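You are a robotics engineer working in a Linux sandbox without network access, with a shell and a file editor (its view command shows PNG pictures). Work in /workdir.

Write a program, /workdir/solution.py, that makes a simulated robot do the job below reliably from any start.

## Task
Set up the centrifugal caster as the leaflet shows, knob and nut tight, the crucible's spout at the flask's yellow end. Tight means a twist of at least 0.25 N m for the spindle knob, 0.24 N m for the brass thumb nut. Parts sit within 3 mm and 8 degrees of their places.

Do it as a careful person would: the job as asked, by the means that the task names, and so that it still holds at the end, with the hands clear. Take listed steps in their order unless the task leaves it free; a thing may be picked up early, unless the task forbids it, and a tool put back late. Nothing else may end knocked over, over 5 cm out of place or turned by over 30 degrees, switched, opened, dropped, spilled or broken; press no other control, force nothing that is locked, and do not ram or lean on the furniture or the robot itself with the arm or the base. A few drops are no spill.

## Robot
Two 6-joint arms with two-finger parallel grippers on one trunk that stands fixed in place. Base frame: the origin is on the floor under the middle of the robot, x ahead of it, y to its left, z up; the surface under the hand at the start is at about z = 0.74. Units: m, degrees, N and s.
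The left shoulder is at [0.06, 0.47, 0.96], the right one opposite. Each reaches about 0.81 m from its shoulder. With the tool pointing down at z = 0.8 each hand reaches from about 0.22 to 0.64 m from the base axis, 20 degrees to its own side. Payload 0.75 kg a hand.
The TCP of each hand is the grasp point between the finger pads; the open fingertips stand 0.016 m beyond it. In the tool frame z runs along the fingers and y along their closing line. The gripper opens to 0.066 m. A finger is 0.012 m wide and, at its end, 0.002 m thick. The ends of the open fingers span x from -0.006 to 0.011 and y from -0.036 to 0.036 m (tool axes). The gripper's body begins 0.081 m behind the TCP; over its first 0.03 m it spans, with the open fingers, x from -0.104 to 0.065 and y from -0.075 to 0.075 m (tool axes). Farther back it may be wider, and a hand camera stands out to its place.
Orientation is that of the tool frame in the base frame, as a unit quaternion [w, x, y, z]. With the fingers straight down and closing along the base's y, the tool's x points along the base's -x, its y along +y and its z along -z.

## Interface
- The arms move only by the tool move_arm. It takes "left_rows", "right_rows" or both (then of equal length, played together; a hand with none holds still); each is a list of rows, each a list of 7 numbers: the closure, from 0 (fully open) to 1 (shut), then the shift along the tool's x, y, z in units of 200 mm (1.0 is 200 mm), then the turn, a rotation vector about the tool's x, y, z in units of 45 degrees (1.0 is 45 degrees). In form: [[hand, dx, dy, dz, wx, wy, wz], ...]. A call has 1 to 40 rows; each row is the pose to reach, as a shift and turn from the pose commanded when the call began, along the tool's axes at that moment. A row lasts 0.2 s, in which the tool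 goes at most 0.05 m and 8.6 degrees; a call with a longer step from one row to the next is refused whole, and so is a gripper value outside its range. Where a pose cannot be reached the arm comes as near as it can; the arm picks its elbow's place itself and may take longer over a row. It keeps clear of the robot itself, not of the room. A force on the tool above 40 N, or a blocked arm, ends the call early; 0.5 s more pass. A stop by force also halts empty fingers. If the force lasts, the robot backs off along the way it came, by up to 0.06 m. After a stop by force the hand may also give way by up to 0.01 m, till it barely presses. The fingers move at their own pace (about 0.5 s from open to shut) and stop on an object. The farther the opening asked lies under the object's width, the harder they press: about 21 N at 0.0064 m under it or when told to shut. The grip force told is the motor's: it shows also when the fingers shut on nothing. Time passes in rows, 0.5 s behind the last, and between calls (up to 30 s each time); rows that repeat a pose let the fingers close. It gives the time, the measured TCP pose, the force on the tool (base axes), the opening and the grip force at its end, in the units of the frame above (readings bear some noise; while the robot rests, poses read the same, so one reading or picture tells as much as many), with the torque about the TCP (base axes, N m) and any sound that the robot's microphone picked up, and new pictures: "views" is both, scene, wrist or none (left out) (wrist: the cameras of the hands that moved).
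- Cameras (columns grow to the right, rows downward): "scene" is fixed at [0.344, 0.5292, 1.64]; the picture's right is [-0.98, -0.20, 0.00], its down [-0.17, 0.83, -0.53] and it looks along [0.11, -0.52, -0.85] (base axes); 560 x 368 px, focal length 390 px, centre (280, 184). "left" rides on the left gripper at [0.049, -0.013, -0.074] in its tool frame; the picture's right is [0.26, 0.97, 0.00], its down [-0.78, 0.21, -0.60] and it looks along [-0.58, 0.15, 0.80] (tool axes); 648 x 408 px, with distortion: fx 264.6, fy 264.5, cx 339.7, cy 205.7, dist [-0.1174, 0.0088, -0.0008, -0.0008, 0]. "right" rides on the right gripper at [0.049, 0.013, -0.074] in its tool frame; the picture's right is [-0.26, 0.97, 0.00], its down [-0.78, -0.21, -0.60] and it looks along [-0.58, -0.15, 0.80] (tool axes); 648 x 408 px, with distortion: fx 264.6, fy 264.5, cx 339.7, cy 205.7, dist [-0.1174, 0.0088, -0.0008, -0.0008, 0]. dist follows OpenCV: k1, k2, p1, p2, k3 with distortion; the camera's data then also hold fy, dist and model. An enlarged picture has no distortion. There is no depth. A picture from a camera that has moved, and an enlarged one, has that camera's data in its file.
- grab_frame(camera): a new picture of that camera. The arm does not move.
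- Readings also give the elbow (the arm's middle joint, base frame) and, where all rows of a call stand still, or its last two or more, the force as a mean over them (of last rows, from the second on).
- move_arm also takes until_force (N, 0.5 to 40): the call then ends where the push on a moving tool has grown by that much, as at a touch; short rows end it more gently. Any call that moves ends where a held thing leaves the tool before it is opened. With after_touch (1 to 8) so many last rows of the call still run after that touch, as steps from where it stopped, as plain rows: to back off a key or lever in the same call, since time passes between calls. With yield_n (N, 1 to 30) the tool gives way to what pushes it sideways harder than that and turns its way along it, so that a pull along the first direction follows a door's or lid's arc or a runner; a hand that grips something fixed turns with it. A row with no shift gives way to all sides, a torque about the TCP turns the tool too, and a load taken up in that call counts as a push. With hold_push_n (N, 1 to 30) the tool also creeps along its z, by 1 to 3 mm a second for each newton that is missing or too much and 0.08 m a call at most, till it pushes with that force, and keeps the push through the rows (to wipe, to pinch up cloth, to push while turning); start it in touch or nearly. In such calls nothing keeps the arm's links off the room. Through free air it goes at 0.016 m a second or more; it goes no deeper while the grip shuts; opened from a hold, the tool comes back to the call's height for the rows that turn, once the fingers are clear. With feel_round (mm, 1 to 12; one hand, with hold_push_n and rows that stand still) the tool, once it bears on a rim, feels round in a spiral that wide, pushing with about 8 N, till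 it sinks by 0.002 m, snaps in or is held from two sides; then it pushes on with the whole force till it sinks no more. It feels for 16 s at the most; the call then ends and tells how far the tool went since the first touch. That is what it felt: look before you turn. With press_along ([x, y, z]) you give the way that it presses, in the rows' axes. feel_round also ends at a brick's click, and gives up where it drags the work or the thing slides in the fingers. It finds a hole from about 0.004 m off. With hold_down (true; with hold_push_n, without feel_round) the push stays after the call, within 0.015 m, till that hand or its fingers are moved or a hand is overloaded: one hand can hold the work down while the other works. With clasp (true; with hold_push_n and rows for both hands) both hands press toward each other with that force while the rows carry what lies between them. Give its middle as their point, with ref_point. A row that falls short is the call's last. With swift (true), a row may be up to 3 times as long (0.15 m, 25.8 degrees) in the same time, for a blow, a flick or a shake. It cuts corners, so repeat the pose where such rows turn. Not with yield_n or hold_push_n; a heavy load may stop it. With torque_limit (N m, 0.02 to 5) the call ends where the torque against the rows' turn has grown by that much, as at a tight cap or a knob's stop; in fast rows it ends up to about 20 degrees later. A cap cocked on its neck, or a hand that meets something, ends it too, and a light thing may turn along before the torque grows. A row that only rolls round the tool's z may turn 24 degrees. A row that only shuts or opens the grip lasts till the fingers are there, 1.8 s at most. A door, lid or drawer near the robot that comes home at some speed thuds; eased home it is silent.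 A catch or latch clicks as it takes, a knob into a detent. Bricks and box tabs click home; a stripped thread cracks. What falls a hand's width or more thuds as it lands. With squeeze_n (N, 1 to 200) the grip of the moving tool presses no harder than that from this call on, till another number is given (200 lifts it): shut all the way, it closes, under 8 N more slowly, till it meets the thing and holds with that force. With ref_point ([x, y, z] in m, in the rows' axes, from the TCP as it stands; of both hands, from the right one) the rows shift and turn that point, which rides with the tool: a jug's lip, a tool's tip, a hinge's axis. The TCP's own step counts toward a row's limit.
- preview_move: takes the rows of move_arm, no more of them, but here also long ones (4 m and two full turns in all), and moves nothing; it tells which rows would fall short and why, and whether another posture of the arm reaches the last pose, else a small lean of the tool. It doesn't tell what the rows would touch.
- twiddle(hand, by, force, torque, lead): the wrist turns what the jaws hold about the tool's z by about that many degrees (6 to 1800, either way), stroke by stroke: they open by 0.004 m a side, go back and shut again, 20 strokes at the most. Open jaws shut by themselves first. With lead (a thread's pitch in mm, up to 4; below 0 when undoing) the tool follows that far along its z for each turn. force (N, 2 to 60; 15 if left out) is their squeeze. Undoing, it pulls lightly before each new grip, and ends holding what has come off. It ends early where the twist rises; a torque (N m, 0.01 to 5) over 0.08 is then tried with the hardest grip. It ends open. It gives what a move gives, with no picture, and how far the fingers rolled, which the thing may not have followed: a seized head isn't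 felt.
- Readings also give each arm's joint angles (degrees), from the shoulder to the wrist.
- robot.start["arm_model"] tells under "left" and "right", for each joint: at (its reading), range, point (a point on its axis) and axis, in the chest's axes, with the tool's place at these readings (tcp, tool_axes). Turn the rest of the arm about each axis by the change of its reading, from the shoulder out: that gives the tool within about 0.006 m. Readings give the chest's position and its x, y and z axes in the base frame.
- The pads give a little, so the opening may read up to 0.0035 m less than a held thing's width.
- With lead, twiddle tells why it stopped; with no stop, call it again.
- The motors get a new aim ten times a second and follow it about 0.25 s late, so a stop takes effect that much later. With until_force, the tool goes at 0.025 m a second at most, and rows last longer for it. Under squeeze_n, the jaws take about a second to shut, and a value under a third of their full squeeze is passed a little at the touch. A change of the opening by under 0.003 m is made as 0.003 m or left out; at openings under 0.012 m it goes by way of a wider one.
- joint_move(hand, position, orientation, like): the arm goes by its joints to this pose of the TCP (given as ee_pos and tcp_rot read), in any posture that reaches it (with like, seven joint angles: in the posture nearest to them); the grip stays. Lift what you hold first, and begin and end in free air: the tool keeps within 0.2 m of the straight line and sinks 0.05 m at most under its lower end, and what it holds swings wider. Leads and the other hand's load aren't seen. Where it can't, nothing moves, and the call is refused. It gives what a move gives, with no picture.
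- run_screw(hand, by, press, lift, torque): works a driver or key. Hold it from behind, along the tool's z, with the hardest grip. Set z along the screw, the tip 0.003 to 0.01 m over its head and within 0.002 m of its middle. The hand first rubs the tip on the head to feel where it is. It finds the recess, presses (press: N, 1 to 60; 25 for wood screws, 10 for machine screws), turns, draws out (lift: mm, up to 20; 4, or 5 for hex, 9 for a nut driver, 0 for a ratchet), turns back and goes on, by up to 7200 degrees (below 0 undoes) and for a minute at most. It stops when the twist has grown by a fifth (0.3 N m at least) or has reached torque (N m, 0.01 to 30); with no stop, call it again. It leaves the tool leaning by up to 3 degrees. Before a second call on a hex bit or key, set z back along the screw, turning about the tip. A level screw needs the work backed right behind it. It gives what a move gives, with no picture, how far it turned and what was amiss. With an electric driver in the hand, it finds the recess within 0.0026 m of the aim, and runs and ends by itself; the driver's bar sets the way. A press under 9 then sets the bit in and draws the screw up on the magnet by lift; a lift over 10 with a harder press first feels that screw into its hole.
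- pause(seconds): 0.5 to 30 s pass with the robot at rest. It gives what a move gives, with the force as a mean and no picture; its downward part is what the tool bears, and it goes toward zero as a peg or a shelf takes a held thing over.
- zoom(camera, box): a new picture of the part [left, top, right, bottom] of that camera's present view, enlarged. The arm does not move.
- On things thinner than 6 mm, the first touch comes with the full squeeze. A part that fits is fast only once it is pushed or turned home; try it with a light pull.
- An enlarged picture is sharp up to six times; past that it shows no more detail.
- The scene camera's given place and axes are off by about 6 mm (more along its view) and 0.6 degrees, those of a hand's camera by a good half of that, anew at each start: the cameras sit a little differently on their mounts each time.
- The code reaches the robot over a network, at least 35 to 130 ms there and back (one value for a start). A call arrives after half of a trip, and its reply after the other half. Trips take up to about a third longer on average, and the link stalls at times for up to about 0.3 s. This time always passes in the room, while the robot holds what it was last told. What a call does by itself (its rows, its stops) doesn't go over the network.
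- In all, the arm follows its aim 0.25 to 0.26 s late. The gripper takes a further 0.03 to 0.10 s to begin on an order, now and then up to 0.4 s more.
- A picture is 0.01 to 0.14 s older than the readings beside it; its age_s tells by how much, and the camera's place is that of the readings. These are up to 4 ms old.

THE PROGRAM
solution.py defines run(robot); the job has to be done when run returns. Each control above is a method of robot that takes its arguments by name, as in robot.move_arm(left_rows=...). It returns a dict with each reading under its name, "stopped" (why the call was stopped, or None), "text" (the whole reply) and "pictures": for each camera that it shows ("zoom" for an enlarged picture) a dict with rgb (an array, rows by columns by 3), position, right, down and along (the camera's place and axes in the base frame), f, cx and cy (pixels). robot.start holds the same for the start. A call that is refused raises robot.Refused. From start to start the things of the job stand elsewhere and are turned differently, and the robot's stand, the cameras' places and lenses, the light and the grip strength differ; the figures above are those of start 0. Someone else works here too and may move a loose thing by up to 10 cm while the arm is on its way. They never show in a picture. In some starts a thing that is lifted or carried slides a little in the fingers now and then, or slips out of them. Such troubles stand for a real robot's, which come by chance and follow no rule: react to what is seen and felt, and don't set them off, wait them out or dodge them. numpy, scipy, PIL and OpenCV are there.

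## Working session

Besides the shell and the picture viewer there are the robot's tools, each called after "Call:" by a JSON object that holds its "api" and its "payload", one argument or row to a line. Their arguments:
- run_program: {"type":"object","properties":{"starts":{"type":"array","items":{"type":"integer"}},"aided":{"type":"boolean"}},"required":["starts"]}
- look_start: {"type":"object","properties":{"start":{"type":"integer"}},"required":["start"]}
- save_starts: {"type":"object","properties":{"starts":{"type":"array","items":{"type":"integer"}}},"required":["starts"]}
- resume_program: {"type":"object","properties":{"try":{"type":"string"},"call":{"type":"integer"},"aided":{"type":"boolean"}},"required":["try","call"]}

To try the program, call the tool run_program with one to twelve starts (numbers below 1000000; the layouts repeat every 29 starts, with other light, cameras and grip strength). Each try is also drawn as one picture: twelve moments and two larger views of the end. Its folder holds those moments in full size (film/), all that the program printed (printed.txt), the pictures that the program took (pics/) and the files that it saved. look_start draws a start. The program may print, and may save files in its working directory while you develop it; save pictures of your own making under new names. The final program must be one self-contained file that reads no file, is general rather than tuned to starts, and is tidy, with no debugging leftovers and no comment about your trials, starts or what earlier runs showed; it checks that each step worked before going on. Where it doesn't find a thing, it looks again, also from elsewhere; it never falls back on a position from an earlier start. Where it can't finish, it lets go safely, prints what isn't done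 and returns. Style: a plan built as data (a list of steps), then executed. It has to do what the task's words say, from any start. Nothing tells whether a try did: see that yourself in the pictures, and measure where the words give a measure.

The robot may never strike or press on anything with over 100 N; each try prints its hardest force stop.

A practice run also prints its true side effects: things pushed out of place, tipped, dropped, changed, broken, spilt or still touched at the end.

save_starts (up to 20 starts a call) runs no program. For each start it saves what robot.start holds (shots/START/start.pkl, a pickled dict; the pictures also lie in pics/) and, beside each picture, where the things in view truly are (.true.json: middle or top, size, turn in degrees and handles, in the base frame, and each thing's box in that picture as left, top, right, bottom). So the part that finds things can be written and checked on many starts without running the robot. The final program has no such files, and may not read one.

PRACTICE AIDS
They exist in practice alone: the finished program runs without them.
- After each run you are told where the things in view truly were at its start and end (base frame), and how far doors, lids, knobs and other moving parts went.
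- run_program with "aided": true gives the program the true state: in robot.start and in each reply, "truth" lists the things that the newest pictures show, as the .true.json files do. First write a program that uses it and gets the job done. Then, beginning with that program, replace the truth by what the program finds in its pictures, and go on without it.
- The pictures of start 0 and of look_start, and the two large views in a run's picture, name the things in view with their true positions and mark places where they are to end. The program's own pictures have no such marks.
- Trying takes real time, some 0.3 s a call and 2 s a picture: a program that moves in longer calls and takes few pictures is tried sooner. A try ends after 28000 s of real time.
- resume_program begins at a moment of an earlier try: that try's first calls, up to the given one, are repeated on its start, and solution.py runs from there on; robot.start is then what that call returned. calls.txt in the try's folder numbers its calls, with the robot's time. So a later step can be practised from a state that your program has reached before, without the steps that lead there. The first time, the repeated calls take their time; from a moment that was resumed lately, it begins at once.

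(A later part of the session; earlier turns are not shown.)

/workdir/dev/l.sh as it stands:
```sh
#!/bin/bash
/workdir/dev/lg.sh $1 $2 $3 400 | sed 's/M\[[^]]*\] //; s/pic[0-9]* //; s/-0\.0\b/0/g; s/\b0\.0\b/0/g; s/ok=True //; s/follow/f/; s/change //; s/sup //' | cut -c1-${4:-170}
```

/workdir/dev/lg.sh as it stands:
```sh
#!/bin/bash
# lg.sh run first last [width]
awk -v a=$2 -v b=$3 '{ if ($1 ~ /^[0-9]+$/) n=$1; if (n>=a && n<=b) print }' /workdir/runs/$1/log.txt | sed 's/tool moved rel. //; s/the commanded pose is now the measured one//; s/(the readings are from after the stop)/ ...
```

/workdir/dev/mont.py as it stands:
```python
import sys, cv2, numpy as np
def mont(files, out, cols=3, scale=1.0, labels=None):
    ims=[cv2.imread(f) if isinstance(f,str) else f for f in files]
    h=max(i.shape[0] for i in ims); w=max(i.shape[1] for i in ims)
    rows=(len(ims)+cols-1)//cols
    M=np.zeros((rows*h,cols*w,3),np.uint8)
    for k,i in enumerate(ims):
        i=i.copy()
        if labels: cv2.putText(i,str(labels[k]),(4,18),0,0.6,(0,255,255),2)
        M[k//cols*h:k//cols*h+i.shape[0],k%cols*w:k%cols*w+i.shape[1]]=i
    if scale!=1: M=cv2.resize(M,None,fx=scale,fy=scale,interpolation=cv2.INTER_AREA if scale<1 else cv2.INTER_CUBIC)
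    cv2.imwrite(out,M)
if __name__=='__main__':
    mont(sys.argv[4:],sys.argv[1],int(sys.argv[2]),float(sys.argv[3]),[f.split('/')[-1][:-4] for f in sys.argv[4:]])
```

Call:
{"api": "run_program", "payload": {
  "starts": [113,115,117,118,119,120,121,122],
  "aided": true
}}

```text
start 113: the program ran to its end; ended at 1209 s after 667 calls; force stops 0; side effects: none; picture: runs/047_start113/film.png
truly, at the start (base frame, m): caster arm middle [0.359, -0.002, 0.773], turned -89.0 degrees; spindle collar middle [0.492, 0.188, 0.745], turned -2.0 degrees; large counterweight middle [0.337, 0.36, 0.746], turned 14.0 degrees; large counterweight middle [0.659, 0.299, 0.746], turned 94.0 degrees; small counterweight middle [0.541, 0.25, 0.746], turned -12.0 degrees; crucible carriage middle [0.462, -0.085, 0.748], turned 117.0 degrees; crucible middle [0.494, -0.286, 0.758], turned -41.0 degrees; flask cradle middle [0.436, 0.12, 0.752], turned -146.0 degrees; plaster flask middle [0.654, -0.164, 0.771], turned -74.0 degrees; spindle knob middle [0.41, 0.246, 0.75], turned 1.0 degrees; brass thumb nut middle [0.347, 0.238, 0.747], turned -52.0 degrees; pink wax ring middle [0.4, -0.415, 0.765], turned 0.0 degrees; flask rest middle [0.654, -0.164, 0.746], turned -74.0 degrees; green wax ring middle [0.4, -0.465, 0.764], turned 0.0 degrees; green wax ring middle [0.55, -0.415, 0.764], turned 0.0 degrees
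truly, at the end (base frame, m): caster arm middle [0.555, 0.039, 0.835], turned -90.0 degrees; spindle collar middle [0.556, 0.054, 0.819], turned -78.0 degrees; large counterweight middle [0.555, 0.176, 0.832], turned 105.0 degrees; large counterweight middle [0.556, 0.175, 0.82], turned 80.0 degrees; small counterweight middle [0.556, 0.175, 0.844], turned -15.0 degrees; crucible carriage middle [0.462, -0.085, 0.748], turned 117.0 degrees; crucible middle [0.494, -0.286, 0.758], turned -41.0 degrees; flask cradle middle [0.556, -0.086, 0.826], turned -90.0 degrees; plaster flask middle [0.577, -0.249, 0.765], turned -150.0 degrees; spindle knob middle [0.555, 0.055, 0.834], turned 26.0 degrees; brass thumb nut middle [0.555, 0.175, 0.857], turned -33.0 degrees; pink wax ring middle [0.4, -0.415, 0.765], turned 0.0 degrees; green wax ring middle [0.4, -0.465, 0.764], turned 0.0 degrees; pink wax ring middle [0.4, -0.515, 0.765], turned 0.0 degrees; pink wax ring middle [0.45, -0.415, 0.765], turned 0.0 degrees; blue wax ring middle [0.45, -0.465, 0.764], turned 0.0 degrees
[61] fit arm: the arm is not where it was
[651] fit cradle: the cradle does not show on its seat
[664] fit cradle: no grasp takes the cradle to its place
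[665] fit cradle: no grasp takes the cradle to its place
[665] fit cradle: no grasp takes the cradle to its place
[665] fit cradle: no grasp takes the cradle to its place
[665] fit cradle: no grasp takes the cradle to its place
[665] fit cradle: no grasp takes the cradle to its place
[665] fit cradle: no grasp takes the cradle to its place
[665] fit cradle: no grasp takes the cradle to its place
[665] fit cradle: no grasp takes the cradle to its place
steps 13/17 calls 667 pics 194 t=1209 real 1950 cpu 86

start 115: the program ran to its end; ended at 1322 s after 776 calls; force stops 0; side effects: none; picture: runs/047_start115/film.png
truly, at the start (base frame, m): caster arm middle [0.35, 0.144, 0.773], turned -114.0 degrees; spindle collar middle [0.463, 0.365, 0.745], turned 126.0 degrees; large counterweight middle [0.636, 0.412, 0.746], turned -65.0 degrees; large counterweight middle [0.559, 0.299, 0.746], turned 62.0 degrees; small counterweight middle [0.626, 0.199, 0.746], turned -123.0 degrees; crucible carriage middle [0.562, -0.006, 0.748], turned -77.0 degrees; crucible middle [0.316, -0.095, 0.758], turned -1.0 degrees; flask cradle middle [0.602, -0.132, 0.752], turned 166.0 degrees; plaster flask middle [0.45, -0.147, 0.771], turned -75.0 degrees; spindle knob middle [0.343, 0.349, 0.75], turned -173.0 degrees; brass thumb nut middle [0.28, 0.4, 0.747], turned 31.0 degrees; flask rest middle [0.45, -0.147, 0.746], turned -75.0 degrees; pink wax ring middle [0.35, -0.315, 0.765], turned 0.0 degrees; pink wax ring middle [0.4, -0.315, 0.765], turned 0.0 degrees; pink wax ring middle [0.45, -0.315, 0.765], turned 0.0 degrees; green wax ring middle [0.35, -0.365, 0.764], turned 0.0 degrees
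truly, at the end (base frame, m): caster arm middle [0.505, 0.139, 0.835], turned -90.0 degrees; spindle collar middle [0.506, 0.155, 0.819], turned 132.0 degrees; large counterweight middle [0.504, 0.275, 0.832], turned -99.0 degrees; large counterweight middle [0.505, 0.275, 0.82], turned 0.0 degrees; small counterweight middle [0.505, 0.274, 0.844], turned -133.0 degrees; crucible carriage middle [0.506, 0.086, 0.822], turned -90.0 degrees; crucible middle [0.506, 0.079, 0.84], turned -90.0 degrees; flask cradle middle [0.507, 0.012, 0.826], turned 90.0 degrees; plaster flask middle [0.507, 0.012, 0.848], turned -180.0 degrees; spindle knob middle [0.505, 0.155, 0.834], turned 158.0 degrees; brass thumb nut middle [0.505, 0.275, 0.857], turned -17.0 degrees; pink wax ring middle [0.35, -0.415, 0.765], turned 0.0 degrees; green wax ring middle [0.35, -0.365, 0.764], turned 0.0 degrees; green wax ring middle [0.4, -0.415, 0.764], turned 0.0 degrees; pink wax ring middle [0.35, -0.315, 0.765], turned 0.0 degrees; blue wax ring middle [0.4, -0.365, 0.764], turned 0.0 degrees
[640] fit cradle: the cradle is not where it was
steps 17/17 calls 776 pics 220 t=1322 real 2139 cpu 74

start 117: the program ran to its end; ended at 1424 s after 872 calls; force stops 0; side effects: none; picture: runs/047_start117/film.png
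truly, at the start (base frame, m): caster arm middle [0.347, -0.23, 0.773], turned -88.0 degrees; spindle collar middle [0.478, 0.042, 0.745], turned -64.0 degrees; large counterweight middle [0.596, 0.197, 0.746], turned -74.0 degrees; large counterweight middle [0.563, 0.047, 0.746], turned 76.0 degrees; small counterweight middle [0.373, 0.05, 0.746], turned -116.0 degrees; crucible carriage middle [0.463, -0.256, 0.748], turned 98.0 degrees; crucible middle [0.493, -0.365, 0.758], turned -105.0 degrees; flask cradle middle [0.645, -0.111, 0.752], turned -30.0 degrees; plaster flask middle [0.612, -0.334, 0.771], turned -83.0 degrees; spindle knob middle [0.356, 0.171, 0.75], turned 116.0 degrees; brass thumb nut middle [0.276, 0.089, 0.747], turned -81.0 degrees
truly, at the end (base frame, m): caster arm middle [0.505, -0.111, 0.835], turned -90.0 degrees; large counterweight middle [0.505, 0.024, 0.832], turned -119.0 degrees; large counterweight middle [0.505, 0.024, 0.82], turned 49.0 degrees; small counterweight middle [0.505, 0.024, 0.844], turned -151.0 degrees; crucible carriage middle [0.506, -0.163, 0.822], turned 90.0 degrees; crucible middle [0.506, -0.171, 0.84], turned -90.0 degrees; flask cradle middle [0.507, -0.237, 0.826], turned -89.0 degrees; plaster flask middle [0.507, -0.237, 0.848], turned -179.0 degrees; spindle knob middle [0.505, -0.095, 0.834], turned 138.0 degrees; brass thumb nut middle [0.505, 0.025, 0.857], turned -87.0 degrees; pink wax ring middle [0.35, -0.565, 0.765], turned 0.0 degrees; pink wax ring middle [0.4, -0.565, 0.765], turned 0.0 degrees; green wax ring middle [0.35, -0.615, 0.764], turned 0.0 degrees; pink wax ring middle [0.45, -0.565, 0.765], turned 0.0 degrees; blue wax ring middle [0.4, -0.615, 0.764], turned 0.0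 degrees; pink wax ring middle [0.35, -0.665, 0.765], turned 0.0 degrees
[127] fit arm: the arm is not where it was
steps 17/17 calls 872 pics 238 t=1424 real 2193 cpu 76

start 118: the program ran to its end; ended at 1268 s after 751 calls; force stops 0; side effects: none; picture: runs/047_start118/film.png
truly, at the start (base frame, m): caster arm middle [0.284, -0.031, 0.773], turned -94.0 degrees; spindle collar middle [0.316, 0.186, 0.745], turned 69.0 degrees; large counterweight middle [0.529, 0.252, 0.746], turned 173.0 degrees; large counterweight middle [0.636, 0.137, 0.746], turned 3.0 degrees; small counterweight middle [0.522, 0.16, 0.746], turned 54.0 degrees; crucible carriage middle [0.435, -0.234, 0.748], turned 167.0 degrees; crucible middle [0.465, -0.322, 0.758], turned 72.0 degrees; flask cradle middle [0.393, -0.113, 0.752], turned 89.0 degrees; plaster flask middle [0.605, -0.212, 0.771], turned -115.0 degrees; spindle knob middle [0.339, 0.29, 0.75], turned -39.0 degrees; brass thumb nut middle [0.394, 0.182, 0.747], turned 41.0 degrees; flask rest middle [0.606, -0.212, 0.746], turned -115.0 degrees; pink wax ring middle [0.35, -0.465, 0.765], turned 0.0 degrees; pink wax ring middle [0.4, -0.465, 0.765], turned 0.0 degrees; green wax ring middle [0.5, -0.465, 0.764], turned 0.0 degrees
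truly, at the end (base frame, m): caster arm middle [0.505, -0.011, 0.835], turned -90.0 degrees; spindle collar middle [0.505, 0.004, 0.819], turned -15.0 degrees; large counterweight middle [0.505, 0.125, 0.82], turned 150.0 degrees; large counterweight middle [0.504, 0.125, 0.832], turned -15.0 degrees; small counterweight middle [0.505, 0.125, 0.844], turned 41.0 degrees; crucible carriage middle [0.506, -0.062, 0.822], turned -90.0 degrees; crucible middle [0.507, -0.07, 0.84], turned -89.0 degrees; flask cradle middle [0.506, -0.137, 0.826], turned 92.0 degrees; plaster flask middle [0.506, -0.137, 0.848], turned -178.0 degrees; spindle knob middle [0.505, 0.005, 0.834], turned 111.0 degrees; brass thumb nut middle [0.504, 0.125, 0.857], turned 21.0 degrees; pink wax ring middle [0.35, -0.465, 0.765], turned 0.0 degrees; green wax ring middle [0.35, -0.515, 0.764], turned 0.0 degrees; pink wax ring middle [0.4, -0.465, 0.765], turned 0.0 degrees; blue wax ring middle [0.4, -0.515, 0.764], turned 0.0 degrees; pink wax ring middle [0.35, -0.565, 0.765], turned 0.0 degrees
steps 17/17 calls 751 pics 216 t=1268 real 2085 cpu 62

start 119: the program ran to its end; ended at 1387 s after 892 calls; force stops 0; side effects: none; picture: runs/047_start119/film.png
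truly, at the start (base frame, m): caster arm middle [0.34, -0.01, 0.773], turned -89.0 degrees; spindle collar middle [0.346, 0.231, 0.745], turned 115.0 degrees; large counterweight middle [0.654, 0.14, 0.746], turned -96.0 degrees; large counterweight middle [0.474, 0.161, 0.746], turned 143.0 degrees; small counterweight middle [0.576, 0.281, 0.746], turned 9.0 degrees; crucible carriage middle [0.573, -0.195, 0.748], turned 32.0 degrees; crucible middle [0.365, -0.325, 0.758], turned 0.0 degrees; flask cradle middle [0.512, -0.379, 0.752], turned 63.0 degrees; plaster flask middle [0.471, -0.182, 0.771], turned -100.0 degrees; spindle knob middle [0.395, 0.298, 0.75], turned -69.0 degrees; brass thumb nut middle [0.322, 0.324, 0.747], turned 12.0 degrees; flask rest middle [0.471, -0.181, 0.746], turned -100.0 degrees; pink wax ring middle [0.4, -0.465, 0.765], turned 0.0 degrees
truly, at the end (base frame, m): caster arm middle [0.555, -0.011, 0.835], turned -88.0 degrees; spindle collar middle [0.555, 0.004, 0.819], turned -132.0 degrees; large counterweight middle [0.551, 0.125, 0.832], turned -137.0 degrees; large counterweight middle [0.55, 0.125, 0.82], turned 161.0 degrees; small counterweight middle [0.551, 0.125, 0.844], turned 2.0 degrees; crucible carriage middle [0.557, -0.063, 0.822], turned -88.0 degrees; crucible middle [0.558, -0.072, 0.84], turned -88.0 degrees; flask cradle middle [0.56, -0.136, 0.826], turned -89.0 degrees; plaster flask middle [0.56, -0.136, 0.848], turned -179.0 degrees; spindle knob middle [0.555, 0.005, 0.834], turned 5.0 degrees; brass thumb nut middle [0.55, 0.125, 0.857], turned 39.0 degrees; pink wax ring middle [0.4, -0.465, 0.765], turned 0.0 degrees; green wax ring middle [0.4, -0.515, 0.764], turned 0.0 degrees; pink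 wax ring middle [0.45, -0.465, 0.765], turned 0.0 degrees; pink wax ring middle [0.4, -0.565, 0.765], turned 0.0 degrees; blue wax ring middle [0.45, -0.515, 0.764], turned 0.0 degrees
[90] fit arm: the arm is not where it was
[772] fit crucible: the crucible does not sit right
[780] fit crucible: the right hand was held up
[788] fit crucible: the right hand was held up
[795] fit crucible: the right hand was held up
[802] fit crucible: the right hand was held up
[809] fit crucible: the right hand was held up
[816] fit crucible: the right hand was held up
[856] fit flask: the flask is not where it was
steps 17/17 calls 892 pics 257 t=1386 real 2152 cpu 79

start 120: the program ran to its end; ended at 1152 s after 680 calls; force stops 0; side effects: none; picture: runs/047_start120/film.png
truly, at the start (base frame, m): caster arm middle [0.244, -0.024, 0.773], turned -98.0 degrees; spindle collar middle [0.446, 0.256, 0.745], turned -66.0 degrees; large counterweight middle [0.471, 0.171, 0.746], turned -82.0 degrees; large counterweight middle [0.347, 0.107, 0.746], turned 145.0 degrees; small counterweight middle [0.37, 0.271, 0.746], turned -114.0 degrees; crucible carriage middle [0.414, -0.223, 0.748], turned 111.0 degrees; crucible middle [0.307, -0.272, 0.758], turned -110.0 degrees; flask cradle middle [0.292, -0.368, 0.752], turned -126.0 degrees; plaster flask middle [0.523, -0.23, 0.771], turned -119.0 degrees; spindle knob middle [0.487, 0.329, 0.75], turned 119.0 degrees; brass thumb nut middle [0.232, 0.291, 0.747], turned -29.0 degrees; flask rest middle [0.524, -0.229, 0.746], turned -119.0 degrees; leaflet middle [0.671, 0.051, 0.873], turned -94.0 degrees; pink wax ring middle [0.35, -0.465, 0.765], turned 0.0 degrees; pink wax ring middle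 [0.3, -0.465, 0.765], turned 0.0 degrees; pink wax ring middle [0.4, -0.465, 0.765], turned 0.0 degrees
truly, at the end (base frame, m): caster arm middle [0.456, -0.011, 0.835], turned -90.0 degrees; spindle collar middle [0.455, 0.006, 0.819], turned -48.0 degrees; large counterweight middle [0.455, 0.125, 0.82], turned -97.0 degrees; large counterweight middle [0.454, 0.126, 0.832], turned 146.0 degrees; small counterweight middle [0.456, 0.126, 0.844], turned -125.0 degrees; crucible carriage middle [0.456, -0.062, 0.822], turned 90.0 degrees; crucible middle [0.456, -0.071, 0.84], turned -90.0 degrees; flask cradle middle [0.457, -0.136, 0.826], turned -90.0 degrees; plaster flask middle [0.457, -0.137, 0.848], turned -180.0 degrees; spindle knob middle [0.455, 0.005, 0.834], turned 93.0 degrees; brass thumb nut middle [0.455, 0.125, 0.857], turned 61.0 degrees; pink wax ring middle [0.3, -0.465, 0.765], turned 0.0 degrees; pink wax ring middle [0.35, -0.465, 0.765], turned 0.0 degrees; green wax ring middle [0.3, -0.515, 0.764], turned 0.0 degrees; blue wax ring middle [0.35, -0.515, 0.764], turned 0.0 degrees; pink wax ring middle [0.4, -0.465, 0.765], turned 0.0 degrees
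[565] fit cradle: the cradle does not sit right
steps 17/17 calls 680 pics 221 t=1152 real 1867 cpu 63

start 121: the program ran to its end; ended at 1223 s after 743 calls; force stops 0; side effects: none; picture: runs/047_start121/film.png
truly, at the start (base frame, m): caster arm middle [0.251, 0.035, 0.773], turned -90.0 degrees; spindle collar middle [0.306, 0.031, 0.745], turned 171.0 degrees; large counterweight middle [0.575, 0.109, 0.746], turned -151.0 degrees; large counterweight middle [0.368, 0.175, 0.746], turned -145.0 degrees; small counterweight middle [0.335, 0.255, 0.746], turned 27.0 degrees; crucible carriage middle [0.312, -0.291, 0.748], turned 105.0 degrees; crucible middle [0.343, -0.185, 0.758], turned -149.0 degrees; flask cradle middle [0.579, -0.086, 0.752], turned -56.0 degrees; plaster flask middle [0.48, -0.307, 0.771], turned -52.0 degrees; spindle knob middle [0.466, 0.292, 0.75], turned -169.0 degrees; brass thumb nut middle [0.253, 0.283, 0.747], turned 53.0 degrees; flask rest middle [0.479, -0.307, 0.746], turned -52.0 degrees; pink wax ring middle [0.35, -0.465, 0.765], turned 0.0 degrees; pink wax ring middle [0.3, -0.465, 0.765], turned 0.0 degrees; pink wax ring middle [0.4, -0.465, 0.765], turned 0.0 degrees; green wax ring middle [0.45, -0.465, 0.764], turned 0.0 degrees
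truly, at the end (base frame, m): caster arm middle [0.455, -0.011, 0.835], turned -90.0 degrees; spindle collar middle [0.455, 0.005, 0.819], turned 137.0 degrees; large counterweight middle [0.455, 0.125, 0.832], turned -144.0 degrees; large counterweight middle [0.456, 0.125, 0.82], turned -120.0 degrees; small counterweight middle [0.456, 0.125, 0.844], turned 13.0 degrees; crucible carriage middle [0.455, -0.063, 0.822], turned 90.0 degrees; crucible middle [0.457, -0.071, 0.84], turned -90.0 degrees; flask cradle middle [0.455, -0.137, 0.826], turned 91.0 degrees; plaster flask middle [0.455, -0.137, 0.848], turned -179.0 degrees; spindle knob middle [0.455, 0.005, 0.834], turned 53.0 degrees; pink wax ring middle [0.3, -0.465, 0.765], turned 0.0 degrees; pink wax ring middle [0.35, -0.465, 0.765], turned 0.0 degrees; green wax ring middle [0.3, -0.515, 0.764], turned 0.0 degrees; blue wax ring middle [0.35, -0.515, 0.764], turned 0.0 degrees; pink wax ring middle [0.4, -0.465, 0.765], turned 0.0 degrees; pink wax ring middle [0.3, -0.565, 0.765], turned 0.0 degrees
[614] fit cradle: the cradle is not where it was
steps 17/17 calls 743 pics 211 t=1223 real 1991 cpu 70

start 122: the program ran to its end; ended at 1233 s after 726 calls; force stops 0; side effects: none; picture: runs/047_start122/film.png
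truly, at the start (base frame, m): caster arm middle [0.586, 0.163, 0.773], turned 105.0 degrees; spindle collar middle [0.383, 0.288, 0.745], turned -11.0 degrees; large counterweight middle [0.274, 0.334, 0.746], turned 65.0 degrees; large counterweight middle [0.532, 0.386, 0.746], turned 99.0 degrees; small counterweight middle [0.334, 0.108, 0.746], turned 14.0 degrees; crucible carriage middle [0.368, -0.093, 0.748], turned 131.0 degrees; crucible middle [0.35, -0.248, 0.758], turned 176.0 degrees; flask cradle middle [0.564, -0.137, 0.752], turned -9.0 degrees; plaster flask middle [0.457, -0.203, 0.771], turned -116.0 degrees; spindle knob middle [0.413, 0.375, 0.75], turned -168.0 degrees; brass thumb nut middle [0.444, 0.302, 0.747], turned 14.0 degrees; flask rest middle [0.457, -0.202, 0.746], turned -116.0 degrees; pink wax ring middle [0.35, -0.415, 0.765], turned 0.0 degrees; pink wax ring middle [0.3, -0.415, 0.765], turned 0.0 degrees; pink wax ring middle [0.4, -0.415, 0.765], turned 0.0 degrees; green wax ring middle [0.45, -0.415, 0.764], turned 0.0 degrees
truly, at the end (base frame, m): caster arm middle [0.455, 0.039, 0.835], turned -90.0 degrees; spindle collar middle [0.456, 0.055, 0.819], turned 43.0 degrees; large counterweight middle [0.457, 0.174, 0.832], turned 65.0 degrees; large counterweight middle [0.456, 0.174, 0.82], turned 72.0 degrees; small counterweight middle [0.456, 0.174, 0.844], turned 35.0 degrees; crucible carriage middle [0.456, -0.014, 0.822], turned 90.0 degrees; crucible middle [0.456, -0.022, 0.84], turned -90.0 degrees; flask cradle middle [0.456, -0.087, 0.826], turned 90.0 degrees; plaster flask middle [0.456, -0.086, 0.848], turned 180.0 degrees; spindle knob middle [0.455, 0.055, 0.834], turned 51.0 degrees; brass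 thumb nut middle [0.456, 0.175, 0.857], turned -49.0 degrees; pink wax ring middle [0.3, -0.415, 0.765], turned 0.0 degrees; green wax ring middle [0.3, -0.465, 0.764], turned 0.0 degrees; pink wax ring middle [0.35, -0.415, 0.765], turned 0.0 degrees; blue wax ring middle [0.35, -0.465, 0.764], turned 0.0 degrees; pink wax ring middle [0.3, -0.515, 0.765], turned 0.0 degrees
steps 17/17 calls 726 pics 205 t=1233 real 1991 cpu 62
```

```bash
cd /workdir; cp bak/solution_12.py solution.py
```

```text
(no output)
```

```bash
cd /workdir; dev/l.sh 047_start113 622 667 220; echo; dev/l.sh 047_start119 748 790 200
```

```text
  622 r f 5 to (435.8 118.0 789.4) miss (-0.5 1.2 2.9)(0.2 0.1 0.3) F(-2.3 -5.1 0.5) gap 66.0/0
  623 r cradle 0.84/337 (-0.8 0.3 -0.3)(0.1 0.1 0.1)
  624 r f 3 to (436.5 117.7 769.4) miss (-0.5 1.5 0.7)(-0.1 0.2 0.5) F(-2.3 -5.4 0.5) gap 66.0/0.1
  625 r cradle 0.70/337 (-0.2 0.2 -0.2)(0 -0.1 -0.1)
  626 r f 2 to (436.8 117.4 765.4) miss (0.9 -0.2 1.2)(0 -0.1 0.1) F(-2.5 -7.7 0.7) gap 66.0/0
  627 r f 1 to (436.8 117.4 765.4) miss (1.0 0.2 2.3)(0.2 -0.1 -0.2) F(-1.2 -1.1 -0.2) gap 66.0/0.1
  628 r f 2 to (436.8 117.4 764.3) miss (0.2 0.1 0.4)(0.1 0 -0.1) F(-0.5 -1.3 0.2) gap 66.0/0
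  629 r grip 0 F(0.4 1.3 0.1) gap 56.4/31.4
  630 r f 3 to (437.5 117.7 787.3) miss (-1.2 -1.1 -6.7)(-0.6 0.3 0.1) F(-0.1 -0.6 -2.4) gap 56.4/31.4
  631 r held cradle 0.80/326 (-0.6 -0.6 0.3)(0.7 -0.3 -0.6) at (441.1 117.8 755.7) tilt 1.4 true [[0.436, 0.119, 0.768] y-146.0 t1 z[0.755, 0.781]]
  632 r f 8 to (436.1 116.7 920.7) miss (-1.4 -0.1 -3.5)(-0.2 0.2 0) F(1.8 6.5 -0.9) gap 56.4/31.5
  633 r f 17 to (553.4 -92.1 877.2) miss (-0.6 -1.8 -3.2)(-0.5 0.2 -0.2) F(5.0 2.2 0) gap 56.1/31.2
  634 r held cradle 0.96/171 (0.3 -0.1 -0.3)(0.5 -0.2 -0.2) at (553.9 -89.6 848.9) tilt 0.7 true [[0.55, -0.088, 0.859] y-90.0 t1 z[0.846, 0.872]]
  634 r arm 0.69/500 (-2.9 -3.5 -0.7)(0.2 -0.3 0)
  635 r f 2 to (556.9 -90.2 864.4) miss (-0.9 -1.0 -2.6)(-0.3 0.2 0) F(-2.3 -1.8 -1.4) gap 56.1/30.7
  636 r held cradle 0.96/171 (0 0 0)(0 0 0) at (556.7 -87.0 836.5) tilt 0.8 true [[0.555, -0.082, 0.847] y-90.0 t2 z[0.833, 0.86]]
  636 r arm 0.73/470 (0.2 1.8 -0.6)(-0.1 0.4 -0.1)
  637 r f 2 to (557.0 -90.3 854.4) miss (0.1 1.0 -1.0)(-0.4 0.1 0.1) F(-0.1 0.2 -1.5) gap 56.1/31.1
  638 r held cradle 0.96/171 (0 0 0)(0 0 0) at (558.2 -85.2 828.3) tilt 0.7 true [[0.556, -0.082, 0.839] y-90.0 t1 z[0.826, 0.852]]
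  638 r arm 0.66/286 (0.1 1.0 0.3)(0 0.4 0)
  639 r rub 3.5 (0.1 1.8 5.6)->(0.8 2.2 -0.3) tilt 0.4 F(-0.4 0.2 4.9) gap 56.1/31.0
  640 r held cradle 0.96/171 (0 0 0)(0 0 0) at (558.9 -83.7 822.5) tilt 0.2 true [[0.556, -0.082, 0.833] y-90.0 t2 z[0.82, 0.847]]
  640 r arm 0.73/282 (-0.1 1.6 -0.2)(-0.1 0.1 0.1)
  641 r f 3 to (557.0 -91.1 853.2) miss (-1.3 0.2 -5.1)(-0.1 0.4 0.2) F(7.1 4.2 -2.5) gap 56.1/30.6
  642 r held cradle 0.96/171 (0 0 0)(0 0 0) at (556.9 -86.8 823.1) tilt 0.3 true [[0.554, -0.085, 0.835] y-90.0 t2 z[0.821, 0.848]]
  642 r arm 0.83/358 (0 0.4 0.3)(0 0 0)
  643 r rub 4.5 (1.0 1.5 0.7)->(1.2 -0.5 -5.4) tilt 0.6 F(-2.0 -0.8 5.8) gap 55.2/28.1
  644 r held cradle 0.96/171 (0 0 0)(0 0 0) at (557.1 -88.6 817.4) tilt 0.5 true [[0.555, -0.087, 0.828] y-91.0 t3 z[0.813, 0.842]]
  644 r arm 0.79/408 (0 0.1 -0.3)(-0.1 0 0)
  645 r f 2 to (557.1 -91.6 838.0) miss (-0.1 -0.8 4.1)(0 0.4 -0.1) F(-7.3 -4.7 2.7) gap 55.2/27.9
  646 r grip 66 F(1.8 0.4 0.4) gap 66.0/0.1
  647 r f 5 to (557.3 -91.8 867.9) miss (-1.2 -0.1 -4.0)(-0.3 0.5 0.2) F(0.8 0.9 -0.9) gap 66.0/0.1
  648 r f 5 to (556.1 -91.8 888.9) miss (-1.9 -0.6 -4.0)(-0.2 0.6 0) F(1.4 0.4 -1.3) gap 66.0/0.1
  649 r f 5 to (554.2 -92.4 910.0) miss (0.3 -0.6 -3.6)(-0.3 0.3 -0.3) F(9.2 3.3 -0.2) gap 66.0/0.1
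  650 r f 5 to (554.5 -93.1 931.4) miss (-0.9 -1.1 -7.7)(-0.5 0.6 -0.2) F(10.9 5.3 -0.5) gap 66.0/0.2
  651 r f 5 to (553.6 -94.1 948.7) miss (0.5 0.1 -4.1)(-0.4 0.3 0) F(-3.0 -1.3 -2.4) gap 66.0/0.1
fit the cradle: the cradle does not show on its seat
== RECOVER: call 651 t=1153.3
  652 l grip 60 F(0 -1.1 0.4) gap 60.3/0
  653 r f 28 to (470.0 -150.0 1020.0) miss (-0.1 -0.4 1.5)(0 0 -0.1) F(6.5 4.4 2.5) gap 66.0/0.1
  656 r f 9 to (360.0 -100.0 1020.0) miss (0.9 -0.3 -2.2)(-0.3 0.3 0) F(4.3 5.1 1.0) gap 66.0/0
  658 r f 9 to (420.0 -230.0 1020.0) miss (-0.4 -1.6 -2.0)(-0.1 -0.1 -0.1) F(1.9 2.2 1.2) gap 66.0/0.1
  662 r f 13 to (290.0 -20.0 1020.0) miss (-2.9 -0.7 4.3)(0.1 -0.1 0.1) F(-1.4 -3.8 -1.9) gap 66.0/0.1
fit the cradle: no grasp takes the cradle to its place
== RECOVER: call 664 t=1188.2
  665 l grip 66 F(0.4 -0.5 0.4) gap 66.0/0.1
fit the cradle: no grasp takes the cradle to its place
== RECOVER: call 665 t=1195.6
fit the cradle: no grasp takes the cradle to its place
== RECOVER: call 665 t=1195.6
fit the cradle: no grasp takes the cradle to its place
== RECOVER: call 665 t=1195.6
fit the cradle: no grasp takes the cradle to its place
== RECOVER: call 665 t=1195.6
fit the cradle: no grasp takes the cradle to its place
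== RECOVER: call 665 t=1195.6
fit the cradle: no grasp takes the cradle to its place
== RECOVER: call 665 t=1195.6
fit the cradle: no grasp takes the cradle to its place
== RECOVER: call 665 t=1195.6
fit the cradle: no grasp takes the cradle to its place
== RECOVER: call 665 t=1195.6
  666 l f 5 to (280.0 420.0 1060.0) miss (-2.2 1.0 -2.6)(0.3 0.2 -0.1) F(-1.6 -0.2 -2.9) gap 66.0/0.1
  667 r f 18 to (280.0 -420.0 1060.0) miss (-0.9 0.2 -2.4)(0 0 0) F(-0.4 0.8 -0.9) gap 66.0/0

  748 r held crucible 0.77/208 (-0.6 -0.1 0.3)(-0.1 0.2 0) at (349.7 -337.0 760.8) tilt 0.5 true [[0.364, -0.324, 0.779] y2.0 t0 z[0.761, 0.797]]
  749 r f 7 to (350.9 -354.3 907.9) miss (0.1 -0.4 -0.4)(0 0.1 -0.3) F(1.5 0.6 -0.8) gap 51.7/27.0
  750 r f 19 to (532.8 -77.3 887.2) miss (-0.5 0.3 0.1)(0 0.2 0) F(-6.3 -7.1 -2.8) gap 51.7/26.7
  751 r held crucible 0.71/225 (4.1 -0.7 9.1)(-1.3 25.2 -0.2) at (550.3 -76.4 850.4) tilt 25.0 true [[0.553, -0.073, 0.878] y-88.0 t2 z[0.859, 0.897]]
  751 r arm 0.80/500 (-0.3 -0.4 -0.1)(0 0.1 -0.2)
  752 r f 5 to (520.4 -74.1 873.0) miss (0.5 -0.3 -3.4)(-0.2 0.3 0) F(2.5 4.3 -1.6) gap 51.7/26.4
  753 r held crucible 0.62/113 (6.2 1.6 -7.8)(1.3 -0.4 0.3) at (542.8 -73.3 843.1) tilt 0.7 true [[0.547, -0.072, 0.87] y-89.0 t24 z[0.845, 0.894]]
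  753 r arm 0.85/500 (2.5 -2.2 1.7)(-0.1 -0.2 -0.3)
  754 r f 3 to (530.6 -76.1 863.5) miss (-0.3 -0.8 -1.7)(-0.4 0.2 0.1) F(-3.3 -4.4 -2.7) gap 51.7/26.4
  755 r held crucible 0.65/113 (-0.3 0.4 0.3)(-0.4 0.1 -0.2) at (552.6 -74.8 835.1) tilt 0.1 true [[0.554, -0.072, 0.86] y-88.0 t23 z[0.835, 0.884]]
  755 r arm 0.84/500 (0 -0.1 0)(0 0.1 0)
  756 r f 5 to (530.1 -76.4 850.4) miss (-0.9 1.0 -0.5)(0.1 0.2 0.1) F(-3.1 -1.5 -1.9) gap 51.7/27.5
  757 r held crucible 0.60/85 (0.4 -0.3 -0.5)(0.4 0 0.1) at (550.9 -73.6 823.1) tilt 0.2 true [[0.553, -0.071, 0.848] y-88.0 t24 z[0.824, 0.872]]
  757 r arm 0.84/500 (0.2 0.3 0)(-0.1 0 -0.2)
  758 r f 1 to (531.0 -76.6 848.5) miss (0.9 0.1 0.8)(0.2 -0.2 -0.1) F(0.9 1.0 -1.5) gap 51.7/26.7
  759 r held crucible 0.62/45 (0.6 -4.3 -0.7)(-0.4 0 0.4) at (552.9 -78.8 822.2) tilt 1.2 true [[0.555, -0.072, 0.847] y-88.0 t24 z[0.823, 0.871]]
  759 r arm 0.78/500 (-0.3 0.6 0.5)(-0.1 0.1 -0.3)
  760 r f 6 to (532.0 -72.5 848.8) miss (0.5 -0.3 -0.4)(0 0 -0.1) F(-0.7 -1.5 0.8) gap 51.7/26.6
  761 r held crucible 0.62/61 (-0.7 4.3 1.0)(0.3 0 -0.5) at (554.8 -70.6 822.0) tilt 0.6 true [[0.556, -0.068, 0.846] y-88.0 t24 z[0.822, 0.871]]
  761 r arm 0.84/500 (0.2 -0.9 -0.4)(0.2 0.1 0.4)
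  762 r f 6 to (530.6 -76.4 849.0) miss (-0.2 -0.1 -1.0)(0.1 0.1 0.1) F(0.3 2.4 -2.0) gap 51.7/26.9
  763 r held crucible 0.60/93 (0.3 -0.1 -0.3)(0.1 0 0) at (552.0 -74.4 821.6) tilt 0.5 true [[0.554, -0.071, 0.846] y-88.0 t24 z[0.822, 0.87]]
  763 r arm 0.77/500 (0.1 1.1 0)(-0.3 0 -0.9)
  764 r grip 63 F(0.3 0.3 -0.4) gap 62.6/0
  765 r f 5 to (530.9 -76.2 873.2) miss (0.3 0.4 1.4)(0.1 -0.1 0.1) F(0.1 0.6 -0.7) gap 62.6/0.1
  766 r arm 0.76/500 (0.1 -0.1 0.1)(0 0 0.4)
  767 r crucible 0.53/210 (4.9 0.9 0.9)(0 11.0 -3.0)
  768 r crucible 0.66/215 (0 0 0)(0 0 0.1)
  769 r f 5 to (530.7 -75.8 899.7) miss (0.2 0.4 1.0)(0 -0.2 0.2) F(2.1 3.5 -0.7) gap 62.6/0.1
  770 r arm 0.74/500 (0.1 0.1 0.2)(-0.2 0 0)
  771 r crucible 0.49/220 (8.6 0.8 1.1)(0.4 9.2 -4.5)
  772 r crucible 0.70/232 (0.1 0 0.1)(0 0.1 0)
  INSPECT crucible miss (0.2 6.4 4.8)(15.2 -0.3 0.8) 0.70 true [[0.559, -0.071, 0.844] y-87.0 t13 z[0.822, 0.866]]
fit the crucible: the crucible does not sit right
== RECOVER: call 772 t=1215.6
  773 l grip 60 F(0.6 0.1 -0.7) gap 60.4/0
  774 r grip 66 F(-0.2 -0.8 -1.3) gap 65.6/0
TAKE crucible r cost 3.4 w53 lean 28 cant 0 slant 0 at (558.8 -74.5 826.8) to (552.4 -74.5 822.0)
  775 r f 6 to (535.7 -76.5 909.7) miss (0.5 0.1 -0.1)(0 0 0.1) F(2.5 2.8 -0.3) gap 65.6/0.1
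  776 r crucible 0.72/250 (0.8 -0.8 0.2)(-0.2 -0.3 -0.2)
  777 r f 4 to (534.6 -75.3 873.5) miss (-0.6 0.6 0.3)(-0.1 0.1 0.2) F(1.0 2.5 -1.0) gap 65.6/0.1
  778 r crucible 0.79/217 (-0.6 0.2 0.2)(0.1 0 0.2)
  779 r f 3 to (535.1 -75.5 853.4) miss (1.8 2.3 14.7)(0.1 -1.2 0.5) F(-4.3 -0.3 7.9) gap 66.0/1.0
  780 r f 2 to (535.1 -75.5 853.4) miss (2.3 2.5 14.7)(0.3 -1.3 0.5) F(-0.5 0.3 8.6) gap 66.0/1.1
fit the crucible: the right hand was held up
== RECOVER: call 780 t=1226.5
  781 l grip 66 F(0.3 -1.2 0.6) gap 66.0/0
  782 r f 7 to (537.4 -73.0 928.1) miss (-0.4 -0.5 -1.4)(-0.2 0.1 0.2) F(-2.5 -3.9 -1.3) gap 65.6/0.1
  783 JUMP
TAKE crucible r cost 3.5 w53 lean 28 cant 0 slant 0 at (558.1 -73.5 826.4) to (552.4 -74.5 822.0)
  784 r f 5 to (535.1 -75.5 909.4) miss (-0.5 0.5 -2.2)(0 0.4 0.1) F(-3.2 -3.2 -1.4) gap 65.6/0.1
  785 r crucible 0.70/250 (0 -1.5 -0.2)(-0.2 1.8 -1.9)
  786 r f 4 to (536.8 -73.8 873.5) miss (0.5 0 1.3)(0 -0.3 -0.1) F(-0.5 0.4 -0.4) gap 65.6/0
  787 r crucible 0.74/221 (-0.5 0.5 0.3)(0 0.1 -0.1)
  788 r f 3 to (537.4 -74.3 853.3) miss (3.2 1.4 16.4)(-0.2 -1.5 0.6) F(-8.2 -4.9 10.0) gap 66.0/0.9
fit the crucible: the right hand was held up
== RECOVER: call 788 t=1236.8
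  789 r f 7 to (540.6 -72.9 929.7) miss (-0.2 0.1 -0.2)(0.1 0.1 -0.1) F(1.9 2.0 -0.6) gap 65.6/0
  790 JUMP
TAKE crucible r cost 3.4 w53 lean 28 cant 0 slant 0 at (561.1 -71.3 827.1) to (552.4 -74.5 822.0)
```

```bash
cd /workdir; dev/l.sh 047_start120 550 585 200; cat dev/shows.py dev/lib.py
```

```text
  550 r f 2 to (463.2 -133.1 857.5) miss (0.3 1.5 0.2)(0.2 -0.1 0) F(5.9 4.5 0.2) gap 55.6/33.7
  551 r held cradle 0.96/337 (0.1 0 0)(-0.1 0.3 0) at (463.6 -135.2 838.0) tilt 0.5 true [[0.457, -0.135, 0.847] y-90.0 t2 z[0.834, 0.86]]
  551 r arm 0.84/261 (0 0 0.1)(-0.3 0 -0.1)
  552 r f 3 to (463.4 -132.7 847.2) miss (-0.8 -0.5 -1.5)(-0.2 0.2 -0.2) F(7.0 6.2 -0.2) gap 55.6/32.9
  553 r held cradle 0.96/337 (0 0 0)(-0.1 0 0) at (462.6 -136.6 826.1) tilt 0.4 true [[0.456, -0.137, 0.836] y-90.0 t2 z[0.823, 0.849]]
  553 r arm 0.82/199 (0.2 0.1 -3.4)(1.8 -0.1 -0.1)
  554 r rub 3.5 (-0.7 0.1 1.5)->(-0.6 -0.5 -6.7) tilt 0.9 F(-2.3 -3.1 0.7) gap 55.6/33.4
  555 r held cradle 0.97/316 (-0.1 -0.1 0)(0.2 -0.2 0) at (463.1 -136.3 817.4) tilt 0.7 true [[0.456, -0.137, 0.827] y-90.0 t0 z[0.815, 0.84]]
  555 r arm 0.84/211 (-0.3 -0.4 2.1)(-1.4 0.1 0.1)
  556 r f 2 to (463.5 -132.4 831.9) miss (0 -0.6 3.5)(0.2 -0.2 0) F(-4.8 -3.9 2.3) gap 55.6/33.6
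  557 r grip 66 F(4.3 3.3 0.6) gap 65.7/0.1
  558 r f 5 to (463.5 -132.9 860.4) miss (0.1 0.3 -2.4)(-0.1 0.1 -0.1) F(5.2 3.9 -0.7) gap 65.7/0
  559 r arm 0.86/209 (0.1 -0.1 2.2)(-1.0 0 0)
  560 r cradle 0.96/337 (0.1 0 -2.2)(1.8 0.2 0.1)
  561 r cradle 0.91/337 (0 0 0)(0 0 0)
  562 r f 5 to (463.8 -132.2 883.5) miss (0.1 -0.5 -3.1)(-0.2 0.2 0.1) F(1.9 2.3 -0.9) gap 65.7/0.1
  563 r arm 0.83/215 (0.3 0.9 -0.4)(0.3 0 0.2)
  564 r cradle 0.89/337 (0.4 -0.8 -4.6)(2.6 0.2 0.2)
  565 r cradle 0.85/337 (0 0 0)(0 0 0)
  INSPECT cradle miss (-1.4 -0.2 4.4)(-0.1 2.3 0) 0.85 true [[0.456, -0.137, 0.826] y-90.0 t0 z[0.814, 0.839]]
fit the cradle: the cradle does not sit right
== RECOVER: call 565 t=990.8
  566 l grip 60 F(-0.2 0.6 -0.3) gap 60.3/0
TAKE cradle r cost 0.3 w56 lean 4 cant -0 slant 0 at (463.4 -136.8 816.7) to (463.1 -135.3 812.3)
  567 r f 6 to (463.2 -133.6 897.2) miss (0.2 -1.0 -2.8)(-0.1 0 0) F(4.3 3.9 -0.2) gap 65.7/0.1
  568 r cradle 0.97/337 (-0.2 -0.3 0.6)(0 -0.1 -0.1)
  569 r f 4 to (463.6 -133.4 861.1) miss (-0.8 0.2 1.4)(0.3 -0.2 0.1) F(-0.1 0.7 -0.8) gap 65.7/0.2
  570 r cradle 0.85/337 (-0.2 -0.7 0.1)(0 0 -0.1)
  571 r f 3 to (463.8 -132.7 841.0) miss (-0.6 -0.4 0.6)(0 0.1 0) F(0 -0.2 0.3) gap 65.7/0.1
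  572 r cradle 0.84/290 (0 -0.1 -0.1)(0 -0.1 0)
  573 r f 2 to (463.9 -132.6 837.0) miss (0.7 0.8 2.1)(0.4 -0.2 0) F(5.9 4.1 1.1) gap 65.7/0
  574 r f 1 to (463.9 -132.6 837.0) miss (0.5 -0.7 0.6)(-0.2 -0.2 0) F(0.4 -1.2 0.5) gap 65.7/0
  575 r grip 0 F(-2.3 -0.7 -1.1) gap 55.6/33.0
  576 r f 3 to (464.1 -133.2 859.8) miss (-0.3 -0.1 -2.4)(0 0.1 0.1) F(0.8 0.7 -2.1) gap 55.6/32.7
  577 r held cradle 0.98/337 (-0.3 0 0.1)(0 -0.1 0) at (464.0 -135.4 835.9) tilt 1.0 true [[0.457, -0.136, 0.846] y-90.0 t0 z[0.833, 0.858]]
  578 r f 4 to (463.8 -133.1 917.3) miss (-0.1 -1.1 -1.6)(-0.1 0.1 0) F(-2.6 -1.9 -2.8) gap 55.6/33.2
  579 r f 5 to (460.4 -136.4 870.7) miss (0.3 0.2 -0.5)(0 0.1 0.1) F(2.9 2.1 -1.0) gap 55.6/32.9
  580 r held cradle 0.95/337 (-0.1 0 0)(0 0 0) at (461.1 -137.7 848.8) tilt 1.1 true [[0.454, -0.139, 0.859] y-90.0 t2 z[0.846, 0.872]]
  580 r arm 0.81/422 (-1.1 0.2 -1.7)(0.3 0 -0.4)
  581 r f 2 to (463.6 -134.8 858.5) miss (0 -0.5 0.2)(0 -0.1 -0.1) F(-1.3 -0.9 -1.4) gap 55.6/32.7
  582 r held cradle 0.95/337 (0 0 0)(0 0 0) at (464.0 -136.7 837.3) tilt 0.9 true [[0.457, -0.138, 0.848] y-90.0 t2 z[0.835, 0.861]]
  582 r arm 0.89/270 (0 -0.7 -1.5)(0.8 -0.2 0.1)
  583 r f 3 to (463.6 -134.4 849.8) miss (-0.2 -1.0 -0.3)(0 0 0.1) F(-1.5 -0.3 -0.8) gap 55.6/33.0
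  584 r held cradle 0.98/280 (0 0 0)(0 0.1 0.1) at (463.5 -137.3 828.3) tilt 0.2 true [[0.456, -0.138, 0.839] y-89.0 t1 z[0.826, 0.852]]
  584 r arm 0.93/268 (0.2 -0.2 -1.3)(0.7 0 0)
  585 r rub 3.5 (0 -1.0 5.0)->(0.3 -0.5 -7.6) tilt 0.8 F(-1.1 -2.0 3.5) gap 55.6/32.9
import sys,os,cv2,numpy as np
# shows.py run:call ...
from lib import *
ims=[];Ls={}
for a in sys.argv[1:]:
    run,c=a.split(':'); run=glob.glob(f'/workdir/runs/{run}')[0].split('/')[-1]
    if run not in Ls: Ls[run]=runlog(run)
    L=Ls[run]; c=int(c)
    while 'file' not in L[c][2]: c-=1
    r=L[c][2]; d=load(r['file'])
    if 'fits' in r and not os.environ.get('RAW'):
        T,mount,bs,gap=r['fits'][-1]; pic=Picture(d,mount)
        im=draw(pic,T,[Body(*b) for b in bs]+[Body('jaws',np.eye(4),True,jaws_shape(round(gap/MM,1)))],s=1,gain=1.25)
    else: im=np.clip(d['rgb'][...,::-1]*1.25,0,255).astype(np.uint8)
    im=cv2.resize(im,(648,408)) if im.shape[:2]!=(408,648) else im.copy()
    cv2.putText(im,f'{run[9:]}:{c}',(5,20),0,0.7,(0,0,255),2); ims.append(im)
k=1 if len(ims)==1 else 2 if len(ims)<5 else 3
while len(ims)%k: ims.append(ims[0]*0)
im=np.vstack([np.hstack(ims[i:i+k]) for i in range(0,len(ims),k)])
if k==3: im=cv2.resize(im,None,fx=.75,fy=.75,interpolation=cv2.INTER_AREA)
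cv2.imwrite('/workdir/dev/a.png',im)
import glob,json,pickle,sys,os,time
sys.path.insert(0,'/workdir/dev')
from mont import mont
for _f in sorted(glob.glob('/workdir/src/*.py')): exec(compile(open(_f).read(),_f,'exec'),globals())
np.set_printoptions(precision=4,suppress=True,linewidth=180)
def load(f):
    d=json.load(open(f[:-4]+'.json')); d={k:(np.array(v) if isinstance(v,list) else v) for k,v in d.items()}
    d['rgb']=cv2.imread(f)[...,::-1].copy(); return d
def draw(pic,carrier,bodies,screens=(),s=2,gain=1.4):
    im=cv2.resize(np.clip(pic.rgb[...,::-1]*float(gain),0,255).astype(np.uint8),None,fx=s,fy=s,interpolation=cv2.INTER_CUBIC)
    cols=[(0,255,255),(255,0,255),(255,255,0),(0,128,255),(0,255,0)]
    for k,b in enumerate(bodies):
        _,uv,_=outline(pic,carrier,b,list(bodies)+list(screens),900)
        for u,v in (uv+.5)*s-.5: cv2.circle(im,(int(u*16),int(v*16)),12 if s>1 else 6,cols[k%5],-1,cv2.LINE_AA if s>1 else 8,4)
    return im
def backproj(d,uv,z):
    C=camera_pose(d); uv=np.array(uv,float); r=np.c_[(uv-[d['cx'],d['cy']])/d['f'],np.ones(len(uv))]@C[:3,:3].T
    return C[:3,3]+r*((z-C[2,3])/r[:,2])[:,None]
def runlog(run):
    L=pickle.load(open(f'/workdir/runs/{run}/log.pkl','rb')); fs=sorted(glob.glob(f'/workdir/runs/{run}/pics/*_zoom.png'),key=lambda f:int(f.split('/')[-1].split('_')[0])); k=0; last=L[0][2]
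    for n,a,r in L:
        if 'left_ee_pos' in r: last=r
        if n=='zoom': r['file']=fs[k]; r['last']=last; k+=1
    return L
def rpose(r,h): return pose(r[h+'_ee_pos'],Rotation.from_quat(r[h+'_tcp_rot'],scalar_first=True).as_matrix())
def plot(series,title='',w=520,h=380,xl=None,yl=None,line=False):
    im=np.full((h,w,3),255,np.uint8); X=np.concatenate([np.ravel(s[0]) for s in series]);Y=np.concatenate([np.ravel(s[1]) for s in series])
    xl=xl or (X.min(),X.max()+1e-9); yl=yl or (Y.min(),Y.max()+1e-9)
    f=lambda x,y:(int(40+(x-xl[0])/(xl[1]-xl[0])*(w-50)),int(h-20-(y-yl[0])/(yl[1]-yl[0])*(h-40)))
    def ticks(a,b):
        s=10**np.floor(np.log10((b-a)/4)); s*=max(k for k in (1,2,5) if k*s<=(b-a)/4*1.001); return np.arange(np.ceil(a/s),np.floor(b/s)+1)*s
    for x in ticks(*xl): cv2.line(im,f(x,yl[0]),f(x,yl[1]),(220,220,220)); cv2.putText(im,'%g'%round(x,6),(f(x,0)[0]-10,h-5),0,0.4,(0,0,0))
    for y in ticks(*yl): cv2.line(im,f(xl[0],y),f(xl[1],y),(220,220,220)); cv2.putText(im,'%g'%round(y,6),(2,f(0,y)[1]+4),0,0.4,(0,0,0))
    cols=[(200,0,0),(0,0,220),(0,150,0),(0,150,220),(180,0,180),(150,150,0),(0,0,0),(120,120,120)]
    for k,(x,y) in enumerate(series):
        P=[f(a,b) for a,b in zip(x,y)]
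        for p in P: cv2.circle(im,p,2,cols[k%8],-1)
        if line and P: cv2.polylines(im,[np.array(P)],False,cols[k%8])
    cv2.putText(im,title,(45,14),0,0.5,(0,0,0)); return im
def runlog(run):
    L=pickle.load(open(f'/workdir/runs/{run}/log.pkl','rb')); last=L[0][2]
    fs=sorted([f for f in glob.glob(f'/workdir/runs/{run}/pics/*.png') if not os.path.basename(f).startswith('000_')],key=lambda f:int(f.split('/')[-1].split('_')[0])); k=0
    for c in last['pictures']: last['pictures'][c]['rgb']=np.zeros((408,648,3),np.uint8)
    for n,a,r in L:
        if 'left_ee_pos' in r: last=r
        if n in ('zoom','grab_frame'): r['file']=fs[k]; r['last']=last; k+=1
    return L
from types import SimpleNamespace as NS
KIND={'caster arm':'arm','spindle collar':'collar','large counterweight':'large weight','small counterweight':'small weight','crucible carriage':'carriage','crucible':'crucible','flask cradle':'cradle','plaster flask':'flask','spindle knob':'knob','brass thumb nut':'nut'}
def tpose(t):
    k=KIND[t['name']]; T=pose([*t['centre'][:2],t['foot_top_z'][0]],rz(t['yaw']*DEG))
    if k=='arm': T=T@pose([-16*MM,0,0])
    if k=='crucible': T=T@pose([-7*MM,0,0])
    if k=='flask': T[2,3]=t['centre'][2]-0.025; T=T@pose(R=rz(90*DEG))
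    return T
def state(run,call):
    class Up(pickle.Unpickler):
        def persistent_load(s,p): return globals().get(p[1]) if p[0]=='g' else KINDS[p[1]] if p[0]=='k' else KINDS[p[1]].shape
    P=Up(open(f'/workdir/runs/{run}/state_{call}.pkl','rb')).load()
    for h in P.hands: h.__dict__.setdefault('offset_sums',0.1*np.eye(6,7))
    return P
```

```bash
cd /workdir/dev; python3 shows.py 047_start119:748 047_start119:751 047_start119:753 047_start119:778 047_start113:644 047_start120:560
```

```text
(no output)
```

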